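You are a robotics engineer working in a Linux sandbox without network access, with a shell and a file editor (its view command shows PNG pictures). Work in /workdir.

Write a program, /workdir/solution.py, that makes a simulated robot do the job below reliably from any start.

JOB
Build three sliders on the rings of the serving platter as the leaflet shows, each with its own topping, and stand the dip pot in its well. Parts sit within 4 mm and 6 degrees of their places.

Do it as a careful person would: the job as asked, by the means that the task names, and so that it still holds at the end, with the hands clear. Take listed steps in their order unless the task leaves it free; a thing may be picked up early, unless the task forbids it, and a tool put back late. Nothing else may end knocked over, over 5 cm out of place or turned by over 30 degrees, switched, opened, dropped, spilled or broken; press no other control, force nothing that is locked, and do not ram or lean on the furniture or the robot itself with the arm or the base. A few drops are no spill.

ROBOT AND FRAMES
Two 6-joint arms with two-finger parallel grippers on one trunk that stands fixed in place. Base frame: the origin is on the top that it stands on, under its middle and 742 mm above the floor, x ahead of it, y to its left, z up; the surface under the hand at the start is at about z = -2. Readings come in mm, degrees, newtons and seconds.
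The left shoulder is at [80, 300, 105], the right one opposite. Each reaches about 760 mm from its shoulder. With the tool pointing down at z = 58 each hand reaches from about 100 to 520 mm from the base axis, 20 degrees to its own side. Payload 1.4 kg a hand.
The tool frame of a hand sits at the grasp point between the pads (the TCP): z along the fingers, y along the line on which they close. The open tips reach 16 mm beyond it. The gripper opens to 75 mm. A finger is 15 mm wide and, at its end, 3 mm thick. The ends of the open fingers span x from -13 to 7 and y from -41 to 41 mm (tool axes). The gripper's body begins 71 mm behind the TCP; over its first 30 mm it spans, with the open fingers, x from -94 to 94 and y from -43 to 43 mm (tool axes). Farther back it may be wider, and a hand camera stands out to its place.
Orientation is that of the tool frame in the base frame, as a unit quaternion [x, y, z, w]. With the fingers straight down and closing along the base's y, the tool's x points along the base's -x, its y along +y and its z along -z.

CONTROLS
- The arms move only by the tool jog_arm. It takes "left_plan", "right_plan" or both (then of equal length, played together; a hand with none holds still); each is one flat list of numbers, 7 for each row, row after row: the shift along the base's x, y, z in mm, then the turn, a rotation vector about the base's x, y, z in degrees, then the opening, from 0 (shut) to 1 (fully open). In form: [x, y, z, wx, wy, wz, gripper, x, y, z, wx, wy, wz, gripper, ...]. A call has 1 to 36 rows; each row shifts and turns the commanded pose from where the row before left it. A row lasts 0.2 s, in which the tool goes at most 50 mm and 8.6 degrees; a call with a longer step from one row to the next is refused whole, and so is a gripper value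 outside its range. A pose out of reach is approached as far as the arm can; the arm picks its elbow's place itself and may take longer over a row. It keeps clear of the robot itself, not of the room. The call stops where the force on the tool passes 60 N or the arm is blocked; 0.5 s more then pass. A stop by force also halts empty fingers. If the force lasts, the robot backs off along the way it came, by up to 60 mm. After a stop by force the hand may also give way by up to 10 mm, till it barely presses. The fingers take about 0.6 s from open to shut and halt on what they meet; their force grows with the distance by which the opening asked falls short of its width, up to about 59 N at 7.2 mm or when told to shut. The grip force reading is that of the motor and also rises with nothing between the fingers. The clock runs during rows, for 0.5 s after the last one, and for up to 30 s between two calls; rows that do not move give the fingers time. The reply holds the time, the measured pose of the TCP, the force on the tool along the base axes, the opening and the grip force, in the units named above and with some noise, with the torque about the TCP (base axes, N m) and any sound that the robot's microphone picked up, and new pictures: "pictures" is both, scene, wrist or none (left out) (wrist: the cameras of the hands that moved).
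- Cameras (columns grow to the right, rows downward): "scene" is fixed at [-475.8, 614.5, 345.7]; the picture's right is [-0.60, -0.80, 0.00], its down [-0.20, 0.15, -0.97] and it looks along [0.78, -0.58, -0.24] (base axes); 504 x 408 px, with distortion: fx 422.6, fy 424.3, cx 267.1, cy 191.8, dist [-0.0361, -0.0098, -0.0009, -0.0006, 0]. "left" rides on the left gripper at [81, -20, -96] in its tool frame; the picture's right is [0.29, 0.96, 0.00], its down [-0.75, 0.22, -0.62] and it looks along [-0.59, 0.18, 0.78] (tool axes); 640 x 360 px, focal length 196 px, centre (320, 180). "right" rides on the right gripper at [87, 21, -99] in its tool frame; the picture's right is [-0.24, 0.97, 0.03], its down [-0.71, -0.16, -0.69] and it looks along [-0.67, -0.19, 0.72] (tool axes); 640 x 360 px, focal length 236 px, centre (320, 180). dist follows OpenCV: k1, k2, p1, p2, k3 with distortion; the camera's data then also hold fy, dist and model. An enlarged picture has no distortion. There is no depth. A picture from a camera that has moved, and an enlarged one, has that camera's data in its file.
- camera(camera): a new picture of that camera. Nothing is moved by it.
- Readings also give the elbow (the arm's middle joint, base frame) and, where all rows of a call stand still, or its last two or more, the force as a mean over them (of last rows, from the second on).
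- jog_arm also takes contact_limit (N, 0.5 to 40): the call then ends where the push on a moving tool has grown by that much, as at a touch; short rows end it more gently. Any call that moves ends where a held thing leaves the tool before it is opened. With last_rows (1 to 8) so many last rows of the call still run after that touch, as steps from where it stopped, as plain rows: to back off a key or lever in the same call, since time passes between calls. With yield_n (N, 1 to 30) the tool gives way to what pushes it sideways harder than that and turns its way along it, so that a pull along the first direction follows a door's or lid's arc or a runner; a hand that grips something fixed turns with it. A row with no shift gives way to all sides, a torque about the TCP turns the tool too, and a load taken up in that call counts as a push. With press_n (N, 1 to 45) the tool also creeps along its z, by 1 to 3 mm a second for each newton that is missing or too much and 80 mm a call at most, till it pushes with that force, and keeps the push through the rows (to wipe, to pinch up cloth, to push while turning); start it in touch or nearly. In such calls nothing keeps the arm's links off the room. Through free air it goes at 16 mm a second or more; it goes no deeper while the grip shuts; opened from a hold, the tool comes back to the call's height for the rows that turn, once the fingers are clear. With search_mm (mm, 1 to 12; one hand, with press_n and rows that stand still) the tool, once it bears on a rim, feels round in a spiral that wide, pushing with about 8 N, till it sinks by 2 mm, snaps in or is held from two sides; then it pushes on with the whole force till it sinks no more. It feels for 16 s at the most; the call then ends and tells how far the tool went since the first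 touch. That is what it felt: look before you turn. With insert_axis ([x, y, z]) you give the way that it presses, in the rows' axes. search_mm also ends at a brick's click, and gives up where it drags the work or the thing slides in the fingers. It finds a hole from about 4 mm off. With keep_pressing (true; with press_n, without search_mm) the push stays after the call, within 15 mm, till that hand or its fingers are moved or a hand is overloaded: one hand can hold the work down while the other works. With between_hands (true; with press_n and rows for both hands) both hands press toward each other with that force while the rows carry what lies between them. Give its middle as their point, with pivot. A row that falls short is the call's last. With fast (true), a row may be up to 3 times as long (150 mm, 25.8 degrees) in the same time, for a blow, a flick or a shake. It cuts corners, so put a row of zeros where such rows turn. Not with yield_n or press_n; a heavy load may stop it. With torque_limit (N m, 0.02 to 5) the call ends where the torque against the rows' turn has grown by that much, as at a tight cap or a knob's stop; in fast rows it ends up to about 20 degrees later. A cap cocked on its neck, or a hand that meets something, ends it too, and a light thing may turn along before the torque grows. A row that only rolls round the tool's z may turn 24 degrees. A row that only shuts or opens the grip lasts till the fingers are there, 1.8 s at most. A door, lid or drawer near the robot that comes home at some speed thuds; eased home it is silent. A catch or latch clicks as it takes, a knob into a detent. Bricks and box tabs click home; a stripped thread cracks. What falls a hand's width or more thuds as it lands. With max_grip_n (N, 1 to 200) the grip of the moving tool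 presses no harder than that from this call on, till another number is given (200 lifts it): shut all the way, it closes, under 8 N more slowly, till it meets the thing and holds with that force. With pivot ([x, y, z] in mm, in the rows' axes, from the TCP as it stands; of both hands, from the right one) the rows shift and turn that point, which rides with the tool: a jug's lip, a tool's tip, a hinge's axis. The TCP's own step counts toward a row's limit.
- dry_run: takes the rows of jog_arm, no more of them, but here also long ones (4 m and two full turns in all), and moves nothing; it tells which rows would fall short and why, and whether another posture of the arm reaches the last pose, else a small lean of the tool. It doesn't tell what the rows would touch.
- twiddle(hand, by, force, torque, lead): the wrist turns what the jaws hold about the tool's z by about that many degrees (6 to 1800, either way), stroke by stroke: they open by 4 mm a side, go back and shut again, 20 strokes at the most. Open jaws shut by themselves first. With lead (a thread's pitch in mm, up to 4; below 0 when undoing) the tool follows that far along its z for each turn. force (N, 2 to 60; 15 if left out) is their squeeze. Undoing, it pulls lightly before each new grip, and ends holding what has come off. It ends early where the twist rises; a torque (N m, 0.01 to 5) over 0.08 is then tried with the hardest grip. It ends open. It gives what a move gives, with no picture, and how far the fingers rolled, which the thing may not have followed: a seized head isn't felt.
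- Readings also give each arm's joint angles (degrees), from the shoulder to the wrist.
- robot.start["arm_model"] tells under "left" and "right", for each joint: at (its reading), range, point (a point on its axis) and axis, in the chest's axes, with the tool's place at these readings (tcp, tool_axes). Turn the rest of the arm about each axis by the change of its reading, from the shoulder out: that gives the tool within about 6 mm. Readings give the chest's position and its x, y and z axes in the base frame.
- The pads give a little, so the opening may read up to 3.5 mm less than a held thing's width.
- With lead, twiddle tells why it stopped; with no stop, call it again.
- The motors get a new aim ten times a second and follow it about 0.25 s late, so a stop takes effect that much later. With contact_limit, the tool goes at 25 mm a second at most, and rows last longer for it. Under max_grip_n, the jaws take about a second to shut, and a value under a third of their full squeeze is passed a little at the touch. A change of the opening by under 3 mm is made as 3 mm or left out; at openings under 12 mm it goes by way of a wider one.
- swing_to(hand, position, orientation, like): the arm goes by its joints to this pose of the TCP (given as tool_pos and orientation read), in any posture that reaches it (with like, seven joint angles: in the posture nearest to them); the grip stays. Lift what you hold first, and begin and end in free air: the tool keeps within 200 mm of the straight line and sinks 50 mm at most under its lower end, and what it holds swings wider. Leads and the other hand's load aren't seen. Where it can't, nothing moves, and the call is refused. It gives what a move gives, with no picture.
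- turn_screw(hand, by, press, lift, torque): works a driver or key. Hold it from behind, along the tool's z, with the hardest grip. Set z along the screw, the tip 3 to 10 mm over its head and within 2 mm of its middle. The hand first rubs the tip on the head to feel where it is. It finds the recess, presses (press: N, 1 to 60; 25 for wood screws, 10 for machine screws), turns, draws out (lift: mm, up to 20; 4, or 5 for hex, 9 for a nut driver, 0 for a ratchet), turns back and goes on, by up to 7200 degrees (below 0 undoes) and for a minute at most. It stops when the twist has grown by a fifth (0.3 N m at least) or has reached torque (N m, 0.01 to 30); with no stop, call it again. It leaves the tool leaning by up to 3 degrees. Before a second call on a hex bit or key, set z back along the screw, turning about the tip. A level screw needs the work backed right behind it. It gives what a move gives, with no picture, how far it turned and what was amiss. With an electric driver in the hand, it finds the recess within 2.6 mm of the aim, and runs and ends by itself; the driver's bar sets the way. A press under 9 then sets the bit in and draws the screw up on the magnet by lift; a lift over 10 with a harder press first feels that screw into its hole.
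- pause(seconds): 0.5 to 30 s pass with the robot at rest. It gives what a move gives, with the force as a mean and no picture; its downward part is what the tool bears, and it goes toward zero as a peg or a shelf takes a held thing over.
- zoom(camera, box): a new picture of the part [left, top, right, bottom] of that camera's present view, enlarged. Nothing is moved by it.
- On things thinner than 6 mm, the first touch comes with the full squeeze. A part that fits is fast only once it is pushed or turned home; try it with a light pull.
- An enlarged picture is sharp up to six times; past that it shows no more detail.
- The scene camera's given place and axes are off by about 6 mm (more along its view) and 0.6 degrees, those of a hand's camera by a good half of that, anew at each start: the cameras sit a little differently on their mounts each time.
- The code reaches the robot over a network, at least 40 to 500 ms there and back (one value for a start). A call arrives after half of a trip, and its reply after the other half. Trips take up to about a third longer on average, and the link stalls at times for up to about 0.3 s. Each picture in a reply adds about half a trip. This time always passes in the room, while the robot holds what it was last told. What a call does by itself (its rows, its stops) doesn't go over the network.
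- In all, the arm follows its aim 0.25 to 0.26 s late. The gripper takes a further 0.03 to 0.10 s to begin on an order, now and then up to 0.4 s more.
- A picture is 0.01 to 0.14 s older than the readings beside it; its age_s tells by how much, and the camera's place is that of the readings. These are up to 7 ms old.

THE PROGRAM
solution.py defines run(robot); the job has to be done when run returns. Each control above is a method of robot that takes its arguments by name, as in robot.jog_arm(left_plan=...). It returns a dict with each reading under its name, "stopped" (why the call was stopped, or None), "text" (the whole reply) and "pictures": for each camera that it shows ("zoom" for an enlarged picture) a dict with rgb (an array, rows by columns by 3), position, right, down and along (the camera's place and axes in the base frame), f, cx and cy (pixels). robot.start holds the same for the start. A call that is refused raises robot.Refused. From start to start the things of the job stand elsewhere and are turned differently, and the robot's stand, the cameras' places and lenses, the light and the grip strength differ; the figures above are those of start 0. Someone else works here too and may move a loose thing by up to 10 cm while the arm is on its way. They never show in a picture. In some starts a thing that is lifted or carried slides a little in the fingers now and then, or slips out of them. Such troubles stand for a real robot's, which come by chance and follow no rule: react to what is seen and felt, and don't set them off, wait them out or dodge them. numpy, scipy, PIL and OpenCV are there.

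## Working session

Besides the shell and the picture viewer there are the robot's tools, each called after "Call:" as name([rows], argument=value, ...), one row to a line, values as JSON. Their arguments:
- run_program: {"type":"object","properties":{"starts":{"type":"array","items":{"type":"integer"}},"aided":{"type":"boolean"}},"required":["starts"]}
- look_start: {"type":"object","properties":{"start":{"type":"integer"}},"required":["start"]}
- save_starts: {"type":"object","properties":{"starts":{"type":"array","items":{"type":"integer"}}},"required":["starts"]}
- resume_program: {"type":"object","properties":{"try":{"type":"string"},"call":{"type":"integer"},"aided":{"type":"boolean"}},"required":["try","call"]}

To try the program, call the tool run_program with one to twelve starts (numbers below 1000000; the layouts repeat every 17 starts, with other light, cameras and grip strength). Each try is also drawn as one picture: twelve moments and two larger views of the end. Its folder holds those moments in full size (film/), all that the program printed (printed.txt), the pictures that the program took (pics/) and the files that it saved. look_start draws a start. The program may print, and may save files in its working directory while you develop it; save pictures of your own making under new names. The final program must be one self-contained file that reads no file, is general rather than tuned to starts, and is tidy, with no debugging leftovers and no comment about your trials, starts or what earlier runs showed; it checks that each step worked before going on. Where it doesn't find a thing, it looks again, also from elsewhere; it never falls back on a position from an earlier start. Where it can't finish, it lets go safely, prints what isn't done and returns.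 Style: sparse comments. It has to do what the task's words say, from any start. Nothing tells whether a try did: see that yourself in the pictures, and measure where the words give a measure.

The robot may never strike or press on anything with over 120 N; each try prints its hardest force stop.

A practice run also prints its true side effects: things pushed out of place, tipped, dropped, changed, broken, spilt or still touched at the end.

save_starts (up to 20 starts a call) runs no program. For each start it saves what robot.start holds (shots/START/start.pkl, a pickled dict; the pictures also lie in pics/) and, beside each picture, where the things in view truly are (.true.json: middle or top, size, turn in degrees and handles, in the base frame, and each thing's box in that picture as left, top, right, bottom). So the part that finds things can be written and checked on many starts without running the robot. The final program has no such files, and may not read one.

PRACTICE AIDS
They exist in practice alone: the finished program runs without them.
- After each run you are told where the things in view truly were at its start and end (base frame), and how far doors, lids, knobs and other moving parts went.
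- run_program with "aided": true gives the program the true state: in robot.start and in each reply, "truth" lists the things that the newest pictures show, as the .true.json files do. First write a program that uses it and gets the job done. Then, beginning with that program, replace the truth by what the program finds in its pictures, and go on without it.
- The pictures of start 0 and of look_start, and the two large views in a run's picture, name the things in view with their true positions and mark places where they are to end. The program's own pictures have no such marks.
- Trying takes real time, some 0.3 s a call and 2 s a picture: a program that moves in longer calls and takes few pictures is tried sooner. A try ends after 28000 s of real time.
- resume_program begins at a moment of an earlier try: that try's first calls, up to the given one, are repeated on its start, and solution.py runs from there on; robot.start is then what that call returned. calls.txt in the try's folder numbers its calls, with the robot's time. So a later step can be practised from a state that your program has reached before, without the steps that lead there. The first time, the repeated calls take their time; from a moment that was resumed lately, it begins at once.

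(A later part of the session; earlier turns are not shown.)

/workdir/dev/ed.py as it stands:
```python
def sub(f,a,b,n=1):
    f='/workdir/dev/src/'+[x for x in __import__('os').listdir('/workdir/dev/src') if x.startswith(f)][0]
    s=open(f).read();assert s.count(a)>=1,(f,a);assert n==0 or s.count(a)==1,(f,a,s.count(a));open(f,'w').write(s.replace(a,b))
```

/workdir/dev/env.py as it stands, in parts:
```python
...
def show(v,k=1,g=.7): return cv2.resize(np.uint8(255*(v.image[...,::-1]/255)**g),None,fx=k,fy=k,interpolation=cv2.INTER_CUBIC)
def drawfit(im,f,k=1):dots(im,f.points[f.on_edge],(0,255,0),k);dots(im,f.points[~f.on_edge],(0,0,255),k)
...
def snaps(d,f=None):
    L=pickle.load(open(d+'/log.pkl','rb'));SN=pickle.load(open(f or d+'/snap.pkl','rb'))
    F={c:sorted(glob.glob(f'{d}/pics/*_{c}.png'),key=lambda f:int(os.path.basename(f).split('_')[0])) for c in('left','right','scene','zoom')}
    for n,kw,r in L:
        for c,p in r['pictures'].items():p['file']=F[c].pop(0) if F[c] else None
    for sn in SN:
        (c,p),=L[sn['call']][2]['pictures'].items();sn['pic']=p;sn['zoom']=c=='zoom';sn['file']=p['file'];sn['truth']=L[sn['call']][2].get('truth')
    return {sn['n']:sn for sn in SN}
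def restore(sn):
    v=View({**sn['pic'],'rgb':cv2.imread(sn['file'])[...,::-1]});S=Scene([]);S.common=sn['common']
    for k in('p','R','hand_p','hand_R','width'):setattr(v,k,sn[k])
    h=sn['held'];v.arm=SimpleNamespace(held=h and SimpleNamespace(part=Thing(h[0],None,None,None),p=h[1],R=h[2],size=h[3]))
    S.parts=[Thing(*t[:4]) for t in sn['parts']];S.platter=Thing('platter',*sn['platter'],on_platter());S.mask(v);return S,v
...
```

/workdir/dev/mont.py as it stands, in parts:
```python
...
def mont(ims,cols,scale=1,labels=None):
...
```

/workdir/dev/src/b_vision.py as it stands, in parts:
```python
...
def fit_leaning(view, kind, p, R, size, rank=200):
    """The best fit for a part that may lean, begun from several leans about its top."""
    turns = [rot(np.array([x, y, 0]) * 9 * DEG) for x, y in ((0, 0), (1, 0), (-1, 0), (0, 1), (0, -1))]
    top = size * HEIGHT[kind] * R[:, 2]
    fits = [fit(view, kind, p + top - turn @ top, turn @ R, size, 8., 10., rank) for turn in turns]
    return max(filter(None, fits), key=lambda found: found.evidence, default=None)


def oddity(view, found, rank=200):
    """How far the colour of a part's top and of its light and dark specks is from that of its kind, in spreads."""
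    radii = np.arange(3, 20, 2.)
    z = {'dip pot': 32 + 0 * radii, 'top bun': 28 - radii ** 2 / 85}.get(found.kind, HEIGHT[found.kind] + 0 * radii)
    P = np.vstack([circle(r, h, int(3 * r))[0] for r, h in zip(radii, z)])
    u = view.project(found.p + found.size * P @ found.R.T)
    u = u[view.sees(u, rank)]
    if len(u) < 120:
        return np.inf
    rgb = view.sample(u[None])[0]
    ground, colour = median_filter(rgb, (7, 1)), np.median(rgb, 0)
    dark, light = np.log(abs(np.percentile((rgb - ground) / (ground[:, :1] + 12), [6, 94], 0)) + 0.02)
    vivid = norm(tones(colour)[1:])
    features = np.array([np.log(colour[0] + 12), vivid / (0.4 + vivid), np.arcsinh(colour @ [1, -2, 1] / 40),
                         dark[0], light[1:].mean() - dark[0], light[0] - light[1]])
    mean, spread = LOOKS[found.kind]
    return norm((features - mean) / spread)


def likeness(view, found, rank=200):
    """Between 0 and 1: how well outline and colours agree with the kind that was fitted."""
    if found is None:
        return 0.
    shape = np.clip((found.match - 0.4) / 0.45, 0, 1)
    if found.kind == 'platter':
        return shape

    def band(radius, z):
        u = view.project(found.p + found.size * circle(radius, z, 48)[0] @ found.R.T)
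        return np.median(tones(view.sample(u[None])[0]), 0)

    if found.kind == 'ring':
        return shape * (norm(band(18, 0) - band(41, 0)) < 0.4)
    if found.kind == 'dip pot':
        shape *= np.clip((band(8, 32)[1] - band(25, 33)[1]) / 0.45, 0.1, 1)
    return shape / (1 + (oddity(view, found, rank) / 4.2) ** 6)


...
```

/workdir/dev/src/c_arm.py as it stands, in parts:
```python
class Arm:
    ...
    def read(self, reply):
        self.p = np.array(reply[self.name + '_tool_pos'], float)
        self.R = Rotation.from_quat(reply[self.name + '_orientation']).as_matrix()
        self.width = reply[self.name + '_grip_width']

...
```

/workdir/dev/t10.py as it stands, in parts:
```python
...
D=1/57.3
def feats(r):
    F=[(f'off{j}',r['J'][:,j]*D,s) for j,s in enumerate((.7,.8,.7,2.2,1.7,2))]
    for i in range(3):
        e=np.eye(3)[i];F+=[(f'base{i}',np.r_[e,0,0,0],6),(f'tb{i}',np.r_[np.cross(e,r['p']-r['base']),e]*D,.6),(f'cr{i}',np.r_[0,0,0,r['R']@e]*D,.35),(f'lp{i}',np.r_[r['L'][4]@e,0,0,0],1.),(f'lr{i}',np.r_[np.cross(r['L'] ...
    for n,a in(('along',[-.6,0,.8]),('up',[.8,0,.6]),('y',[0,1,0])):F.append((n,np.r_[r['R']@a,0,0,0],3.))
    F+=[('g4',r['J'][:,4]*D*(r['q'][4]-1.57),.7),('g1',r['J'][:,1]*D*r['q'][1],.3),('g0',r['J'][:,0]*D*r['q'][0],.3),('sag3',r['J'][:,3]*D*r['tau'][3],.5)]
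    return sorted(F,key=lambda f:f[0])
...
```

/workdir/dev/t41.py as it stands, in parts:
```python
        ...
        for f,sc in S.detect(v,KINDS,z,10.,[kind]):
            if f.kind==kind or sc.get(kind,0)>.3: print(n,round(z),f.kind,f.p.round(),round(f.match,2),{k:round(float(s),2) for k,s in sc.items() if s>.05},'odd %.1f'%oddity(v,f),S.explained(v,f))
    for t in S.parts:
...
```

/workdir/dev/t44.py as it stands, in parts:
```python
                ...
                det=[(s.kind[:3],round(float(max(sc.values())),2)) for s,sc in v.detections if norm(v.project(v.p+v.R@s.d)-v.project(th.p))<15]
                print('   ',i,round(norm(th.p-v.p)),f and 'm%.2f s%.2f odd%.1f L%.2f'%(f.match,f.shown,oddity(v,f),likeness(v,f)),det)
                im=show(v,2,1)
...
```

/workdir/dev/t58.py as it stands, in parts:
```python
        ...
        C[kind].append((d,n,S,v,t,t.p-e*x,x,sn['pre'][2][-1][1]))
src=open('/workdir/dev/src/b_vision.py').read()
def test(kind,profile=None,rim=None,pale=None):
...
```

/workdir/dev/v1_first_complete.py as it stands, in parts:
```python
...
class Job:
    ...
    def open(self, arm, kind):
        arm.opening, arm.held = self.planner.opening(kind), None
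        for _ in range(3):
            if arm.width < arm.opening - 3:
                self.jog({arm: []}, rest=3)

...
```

```bash
cd /workdir && export OMP_NUM_THREADS=1 OPENBLAS_NUM_THREADS=1 && ls runs/040_start363/pics/*.png | tail -12 && cat dev/pm.py && grep -n "PLAN\|handed\|inspect" runs/040_start363/out.txt | head -50; tail -30 runs/040_start363/printed.txt | cut -c1-300
```

```text
runs/040_start363/pics/228_zoom.png
runs/040_start363/pics/233_zoom.png
runs/040_start363/pics/235_left.png
runs/040_start363/pics/236_zoom.png
runs/040_start363/pics/238_left.png
runs/040_start363/pics/239_zoom.png
runs/040_start363/pics/244_left.png
runs/040_start363/pics/245_zoom.png
runs/040_start363/pics/247_left.png
runs/040_start363/pics/250_left.png
runs/040_start363/pics/253_right.png
runs/040_start363/pics/255_right.png
# pm.py RUN from to cols [pattern]
import sys,glob,os,cv2,numpy as np
d,a,b,cols=sys.argv[1],int(sys.argv[2]),int(sys.argv[3]),int(sys.argv[4]);pat=sys.argv[5] if len(sys.argv)>5 else ''
F=sorted(glob.glob(d+'/pics/*.png'),key=lambda f:int(os.path.basename(f).split('_')[0]))
F=[f for f in F if a<=int(os.path.basename(f).split('_')[0])<=b and (('zoom' not in f) if pat=='w' else pat in f)]
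w=1600//cols;h=w*9//16;ims=[]
for f in F:
    im=cv2.resize(cv2.imread(f),(w,h),interpolation=cv2.INTER_AREA);cv2.putText(im,os.path.basename(f)[:-4],(3,14),0,.5,(0,255,255),1,cv2.LINE_AA);ims.append(im)
while len(ims)%cols:ims.append(0*ims[0])
cv2.imwrite('/workdir/dev/m1.png',np.vstack([np.hstack(ims[i:i+cols]) for i in range(0,len(ims),cols)]));print(len(F))
9:PLAN flip top bun 0 0.0 [-112.   45.    0.]
12:   inspect 12 top bun True [-0.1  0.1  0. ] [-0.  -0.2  0.1]
13:   inspect 13 top bun True [ 0.1 -0.  -0. ] [ 0. -0.  0.]
15:   inspect 14 top bun True [ 0.1 -0.   0. ] [ 0.  -0.1  0. ]
39:   handed True
51:   inspect 31 overturned top bun True [ 3.7 -1.3  0.8] [ 1.2 -1.4 -0.3]
52:PLAN flip bottom bun 0 0.0 [-25.  45.   0.]
56:   inspect 33 bottom bun True [ 0.1  0.  -0.1] [-0.   0.1  0.1]
57:   inspect 34 bottom bun True [ 0. -0. -0.] [ 0.1 -0.1  0.1]
59:   inspect 35 bottom bun True [ 0.1 -0.1 -0.1] [-0.1  0.   0.1]
83:   handed True
96:   inspect 52 overturned bottom bun False [0. 0. 0.] [ 1.1 -0.8 -0.4]
97:PLAN flip tomato 0 0.19753086419753085 [-25.  45.   0.]
101:   inspect 54 tomato True [-0.1  0.1 -0. ] [-0.5 -0.1  0. ]
102:   inspect 55 tomato True [ 0.3  0.1 -0.2] [-0.4 -0.2  0. ]
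104:   inspect 56 tomato True [ 0.1  0.1 -0.1] [-0.3 -0.1  0. ]
129:   handed False
131:PLAN flip onion 0 0.0 [116.  45.   0.]
134:   inspect 69 onion True [ 0.3 -0.3 -0.2] [-0.2  0.8  0.3]
135:   inspect 70 onion True [ 0.1 -0.4 -0.3] [-0.2  0.4  0.2]
137:   inspect 71 onion True [ 0.2  0.2 -0.2] [-0.4 -0.3  0.1]
158:   handed True
168:   inspect 88 overturned onion True [-6.2  5.2  0.1] [ 0.3 -0.3 -0.4]
The platter is complete.
```

```bash
cd /workdir && python3 dev/pm.py runs/040_start363 150 256 5 && ls runs/040_start363
```

```text
38
calls.txt
film
film.png
log.pkl
out.txt
pics
printed.txt
snap.pkl
solution.py
```

View /workdir/dev/m1.png

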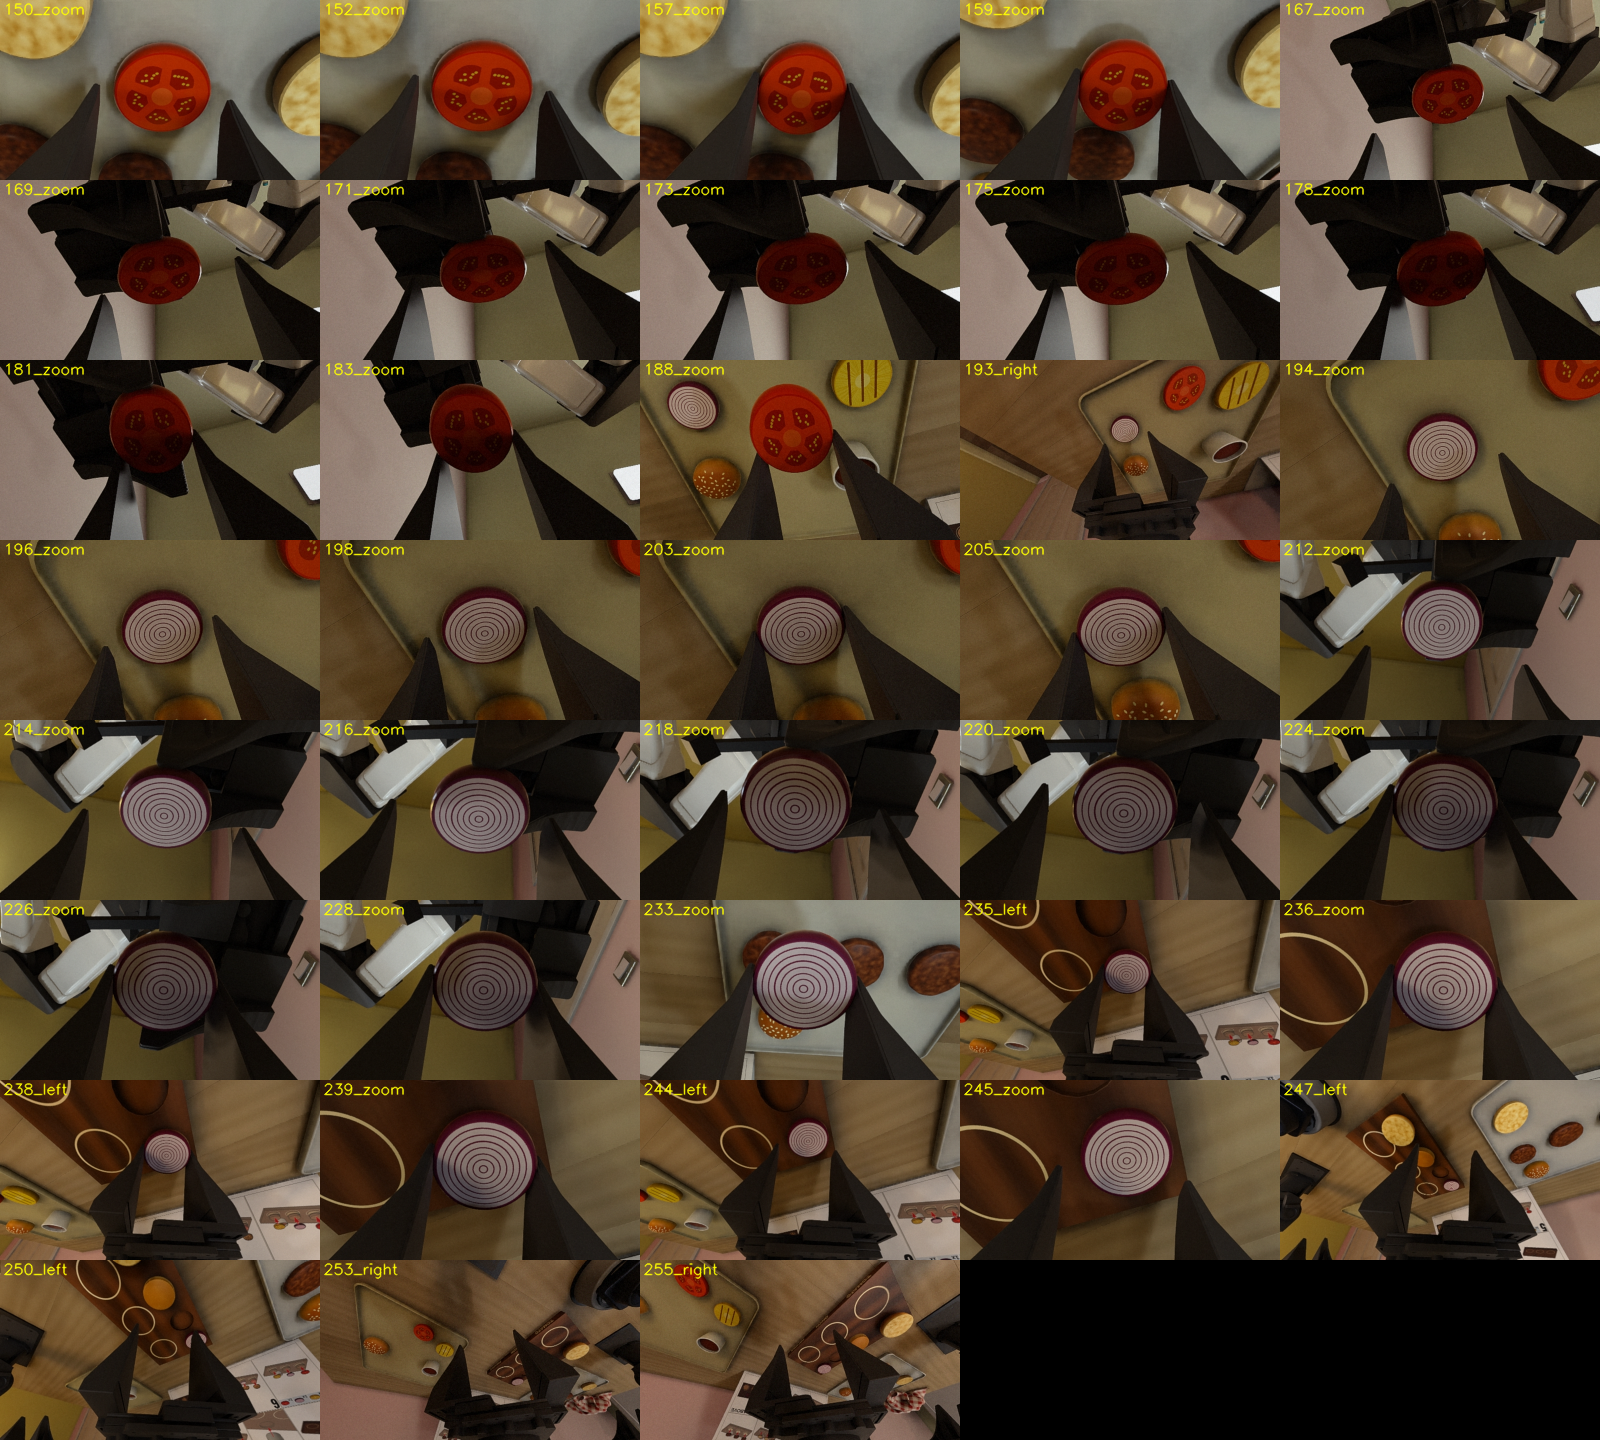

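```bash
cd /workdir && export OMP_NUM_THREADS=1 OPENBLAS_NUM_THREADS=1 && cp -r dev/src dev/src_bak10 && cat > /tmp/e1.py <<'EOF'
import sys; sys.path.insert(0,'/workdir/dev')
from ed import sub
sub('b', """        pale = {'dip pot': True, 'bottom bun': here[:, 2] > 15, 'top bun': resting & (here[:, 2] < 7)}.get(kind, False)
""", """        pale = {'bottom bun': here[:, 2] > 15, 'top bun': resting & (here[:, 2] < 7),
                'overturned top bun': here[:, 2] > 26}.get(kind, 'pot' in kind)
""")
sub('a', """       'pineapple': (26.5, 11)}""", """       'pineapple': (26.5, 11), 'overturned top bun': (28.7, 26.5)}""")
EOF
python3 /tmp/e1.py && cat > dev/t66.py <<'EOF'
from env import *
import inspect as _i
src=open('/workdir/dev/src/b_vision.py').read()
a=src.index('def oddity');b=src.index('def likeness')
exec(src[a:b].replace('def oddity','def feats').replace("    mean, spread = LOOKS[found.kind]\n    return norm((features - mean) / spread)","    return features"))
for k in KINDS:LOOKS.setdefault('overturned '+k,LOOKS[k])
F={};ims=[]
for d in sys.argv[1:]:
    SN=snaps(d)
    for n,sn in SN.items():
        if not sn['file']: continue
        T=[t for t in sn['truth'] or [] if t.get('tilt',0)>150 and ('bun' in t['name'] or 'pot' in t['name'])]
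        if not T: continue
        S,v=restore(sn)
        for t in T:
            kind='overturned '+[k for k in ('dip pot','top bun','bottom bun') if k.split()[0] in t['name'] or (k=='dip pot' and 'pot' in t['name'])][0]
            p=np.array(t['centre'])-UP*HEIGHT[kind]*S.size/2
            if norm(p-v.p)>380: continue
            f=fit_leaning(v,kind,p,np.eye(3),S.size)
            if f and f.shown>.5:
                x=feats(v,f);print(d[-12:],n,kind,round(norm(p-v.p)),'m%.2f s%.2f'%(f.match,f.shown),f.p-p,x,'odd %.1f'%oddity(v,f))
                if f.match>.55 and np.ndim(x):F.setdefault(kind,[]).append(x)
                k=1 if sn['zoom'] else 3
                im=show(v,k);drawfit(im,f,k);c=f.points.mean(0)*k
                ims.append(cv2.resize(cv2.getRectSubPix(im,(300,300),tuple(map(float,c))),(200,200),interpolation=cv2.INTER_AREA))
for k,x in F.items():print(k,len(x),np.mean(x,0),np.std(x,0))
cv2.imwrite('dev/m1.png',mont(ims[:48],8,1,['']*len(ims)))
EOF
python3 dev/t66.py runs/039_start357 runs/039_start363 runs/040_start363
```

```text
039_start357 22 overturned top bun 153 m1.00 s0.82 [13.75 -3.45 -9.84] [ 5.21  0.51 -0.54 -2.78  0.29 -0.42] odd 5.7
039_start357 34 overturned dip pot 150 m0.89 s0.64 [ 1.16 -1.69  1.04] [ 4.96  0.23 -0.02 -2.99 -0.16 -0.04] odd 10.4
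039_start357 35 overturned top bun 251 m0.98 s1.00 [ 3.96 -5.02  1.82] [ 5.19  0.58 -0.87 -2.73  0.18 -0.31] odd 6.0
039_start357 35 overturned dip pot 149 m1.00 s0.64 [ 0.48 -2.61  1.87] [ 4.84  0.25 -0.4  -2.64 -0.65  0.2 ] odd 11.5
039_start357 36 overturned dip pot 149 m1.00 s0.64 [ 0.71 -2.76  1.81] [ 5.02  0.16 -0.01 -2.54 -0.77  0.03] odd 13.0
039_start357 37 overturned top bun 234 m1.00 s0.82 [ 3.67 -4.77  1.95] [ 5.23  0.58 -0.89 -2.78  0.25 -0.44] odd 6.2
039_start357 37 overturned dip pot 150 m1.00 s0.62 [ 0.34 -2.93  2.32] [ 4.75  0.27 -0.32 -2.65 -0.46  0.07] odd 10.3
039_start357 38 overturned dip pot 150 m1.00 s0.65 [ 0.82 -3.12  2.3 ] [ 4.95  0.18 -0.05 -2.36 -0.8   0.05] odd 12.7
039_start357 39 overturned top bun 263 m0.99 s1.00 [ 3.89 -5.23  2.72] [ 5.18  0.58 -0.85 -2.74  0.22 -0.4 ] odd 6.0
039_start357 39 overturned dip pot 194 m1.00 s1.00 [ 0.06 -3.38  1.3 ] [ 5.12  0.28 -0.52 -3.36  0.01 -0.02] odd 10.5
039_start357 40 overturned dip pot 194 m1.00 s1.00 [ 0.2  -3.56  1.02] [ 5.37  0.16  0.   -3.43 -0.03 -0.01] odd 12.2
039_start357 41 overturned top bun 205 m0.98 s1.00 [ 3.64 -4.49  2.36] [ 4.82  0.67 -0.4  -2.72  0.25 -0.37] odd 4.7
039_start357 52 overturned bottom bun 127 m0.98 s0.83 [ 3.69 -1.94 -2.75] [ 5.04  0.7   0.11 -3.32  0.02 -0.01] odd 5.5
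039_start357 53 overturned top bun 317 m0.99 s1.00 [ 1.8  -6.08  4.86] [ 5.28  0.58 -0.91 -2.63  0.04 -0.22] odd 6.3
039_start357 53 overturned dip pot 280 m1.00 s1.00 [-0.18 -2.84  3.32] [ 4.9   0.44 -0.41 -3.34  0.   -0.03] odd 7.5
039_start357 54 overturned top bun 313 m0.98 s0.54 [ 5.01 -4.49  2.12] [ 5.2   0.58 -0.87 -2.84  0.33 -0.34] odd 6.0
039_start357 54 overturned dip pot 233 m1.00 s1.00 [ 8.9  -4.5   1.67] [ 5.19  0.29 -0.57 -3.4  -0.01 -0.02] odd 10.4
039_start357 56 overturned dip pot 353 m0.86 s1.00 [ 0.44 -1.69  1.12] [ 5.27  0.24 -0.38 -3.34 -0.04  0.03] odd 11.0
039_start363 22 overturned top bun 144 m0.93 s0.85 [14.18 -2.57 -7.27] [ 5.2   0.55 -0.92 -2.67  0.28 -0.35] odd 6.0
039_start363 34 overturned dip pot 135 m1.00 s0.65 [7.21 0.37 1.09] [ 4.95  0.19 -0.3  -3.06 -0.24 -0.02] odd 11.5
039_start363 35 overturned dip pot 137 m1.00 s0.64 [ 7.61 -1.1   2.02] [ 4.69  0.21 -0.02 -2.98 -0.1   0.02] odd 10.6
039_start363 36 overturned dip pot 137 m1.00 s0.64 [ 7.78 -1.29  1.69] [ 4.71  0.15 -0.2  -3.03 -0.14  0.  ] odd 11.9
039_start363 37 overturned dip pot 136 m1.00 s0.64 [ 8.74 -2.48  2.44] [ 4.65  0.28 -0.08 -2.98 -0.16  0.11] odd 9.4
039_start363 38 overturned dip pot 136 m1.00 s0.64 [ 7.79 -1.57  1.54] [ 4.67  0.22 -0.25 -2.97 -0.13  0.04] odd 10.6
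039_start363 39 overturned dip pot 181 m1.00 s1.00 [ 9.18 -1.37  1.23] [ 5.07  0.29 -0.19 -3.31 -0.05 -0.05] odd 9.7
039_start363 40 overturned dip pot 181 m1.00 s1.00 [ 9.36 -1.72  0.54] [ 5.12  0.22 -0.38 -3.29  0.   -0.03] odd 11.3
039_start363 52 overturned bottom bun 129 m0.66 s0.82 [ 0.78  1.08 11.55] [ 5.1   0.73 -0.39 -3.08 -0.16 -0.01] odd 4.7
039_start363 53 overturned bottom bun 132 m0.82 s0.78 [14.27  1.13 -3.34] [ 4.85  0.82  0.03 -3.21 -0.19  0.06] odd 6.5
039_start363 54 overturned bottom bun 132 m0.93 s0.82 [10.51 -0.54 -5.31] [ 4.93  0.78 -0.24 -3.15 -0.18  0.05] odd 5.8
039_start363 57 overturned bottom bun 169 m1.00 s0.96 [10.16 -1.05  0.68] [ 4.95  0.81 -0.21 -3.33  0.06  0.01] odd 6.3
039_start363 58 overturned bottom bun 169 m1.00 s0.96 [ 9.41 -0.73  0.9 ] [ 5.01  0.75 -0.33 -3.34  0.06 -0.07] odd 5.5
039_start363 59 overturned bottom bun 285 m0.98 s0.78 [ 15.69  -8.95 -11.18] [ 4.94  0.83  0.04 -3.4  -0.02 -0.02] odd 6.8
039_start363 59 overturned dip pot 261 m0.99 s1.00 [8.22 0.34 2.45] [ 5.16  0.38 -0.27 -3.43 -0.06  0.01] odd 8.6
039_start363 60 overturned bottom bun 229 m0.96 s1.00 [ 9.1  -1.29  2.38] [ 5.05  0.81 -0.26 -3.44  0.12 -0.07] odd 6.6
039_start363 62 overturned bottom bun 333 m0.89 s0.53 [ 7.03 -2.61  2.8 ] [ 5.    0.72  0.12 -3.12 -0.08 -0.01] odd 4.9
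039_start363 62 overturned dip pot 334 m0.90 s1.00 [8.04 1.81 0.97] [ 5.19  0.28 -0.16 -3.26 -0.03  0.01] odd 10.0
040_start363 25 overturned top bun 142 m0.90 s0.81 [22.66 -5.86 -7.56] [ 5.4   0.56 -1.05 -2.77  0.29 -0.36] odd 6.6
040_start363 26 overturned top bun 142 m1.00 s0.76 [ 16.54 -22.05  -9.1 ] [ 5.08  0.65 -0.72 -2.83  0.29 -0.26] odd 5.5
040_start363 27 overturned top bun 142 m0.85 s0.78 [ 10.82 -21.34  -2.81] [ 5.19  0.6  -0.86 -2.84  0.39 -0.43] odd 5.9
040_start363 28 overturned top bun 144 m0.93 s0.72 [ 7.55 -9.33 -5.98] [ 5.06  0.7  -0.67 -2.78  0.26 -0.28] odd 5.4
040_start363 29 overturned top bun 144 m0.90 s0.76 [ 7.27 -9.5  -5.79] [ 5.13  0.65 -0.85 -2.82  0.33 -0.19] odd 5.8
040_start363 30 overturned top bun 184 m1.00 s0.93 [ 9.03 -1.82  6.13] [ 5.08  0.67 -0.72 -2.84  0.27 -0.21] odd 5.6
040_start363 31 overturned top bun 184 m1.00 s0.96 [ 8.97 -2.05  5.56] [ 5.15  0.62 -0.89 -2.71  0.22 -0.28] odd 5.8
040_start363 46 overturned bottom bun 129 m0.61 s0.82 [6.07 4.71 4.29] [ 5.16  0.71 -0.41 -3.1  -0.18 -0.12] odd 4.2
040_start363 47 overturned bottom bun 128 m0.86 s0.78 [17.13 -8.08 -6.8 ] [ 4.9   0.82 -0.11 -3.13 -0.1   0.03] odd 5.9
040_start363 48 overturned bottom bun 128 m0.82 s0.79 [17.55 -8.22 -7.53] [ 5.06  0.76 -0.36 -3.19 -0.09 -0.12] odd 4.9
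040_start363 51 overturned bottom bun 178 m0.89 s1.00 [10.28 -6.58  0.54] [ 4.99  0.83 -0.03 -3.44  0.    0.04] odd 7.1
040_start363 52 overturned bottom bun 178 m1.00 s1.00 [10.44 -5.87 -0.55] [ 5.    0.78 -0.25 -3.41  0.09 -0.04] odd 6.3
040_start363 89 overturned bottom bun 292 m0.98 s0.60 [10.45 -3.15 -0.09] [ 4.99  0.83 -0.   -3.51  0.13 -0.07] odd 7.1
040_start363 89 overturned top bun 262 m0.91 s1.00 [ 8.62 -1.03  5.28] [ 5.27  0.69 -0.9  -2.69 -0.04 -0.18] odd 6.4
040_start363 90 overturned bottom bun 231 m0.65 s1.00 [11.97 -8.43 -1.57] [ 5.04  0.82 -0.24 -3.47  0.12 -0.14] odd 6.6
040_start363 92 overturned bottom bun 324 m0.82 s0.54 [ 7.91  5.61 -3.27] [ 5.11  0.73  0.1  -3.31  0.18 -0.1 ] odd 5.4
040_start363 92 overturned top bun 335 m0.93 s1.00 [ 7.38 -7.43  6.1 ] [ 5.35  0.6  -0.6  -2.87  0.09 -0.17] odd 6.1
overturned top bun 17 [ 5.18  0.61 -0.79 -2.77  0.23 -0.31] [0.13 0.05 0.16 0.07 0.11 0.09]
overturned dip pot 19 [ 4.98  0.25 -0.24 -3.07 -0.2   0.02] [0.21 0.07 0.17 0.32 0.26 0.06]
overturned bottom bun 17 [ 5.01  0.78 -0.14 -3.29 -0.01 -0.03] [0.08 0.05 0.18 0.14 0.12 0.06]
```

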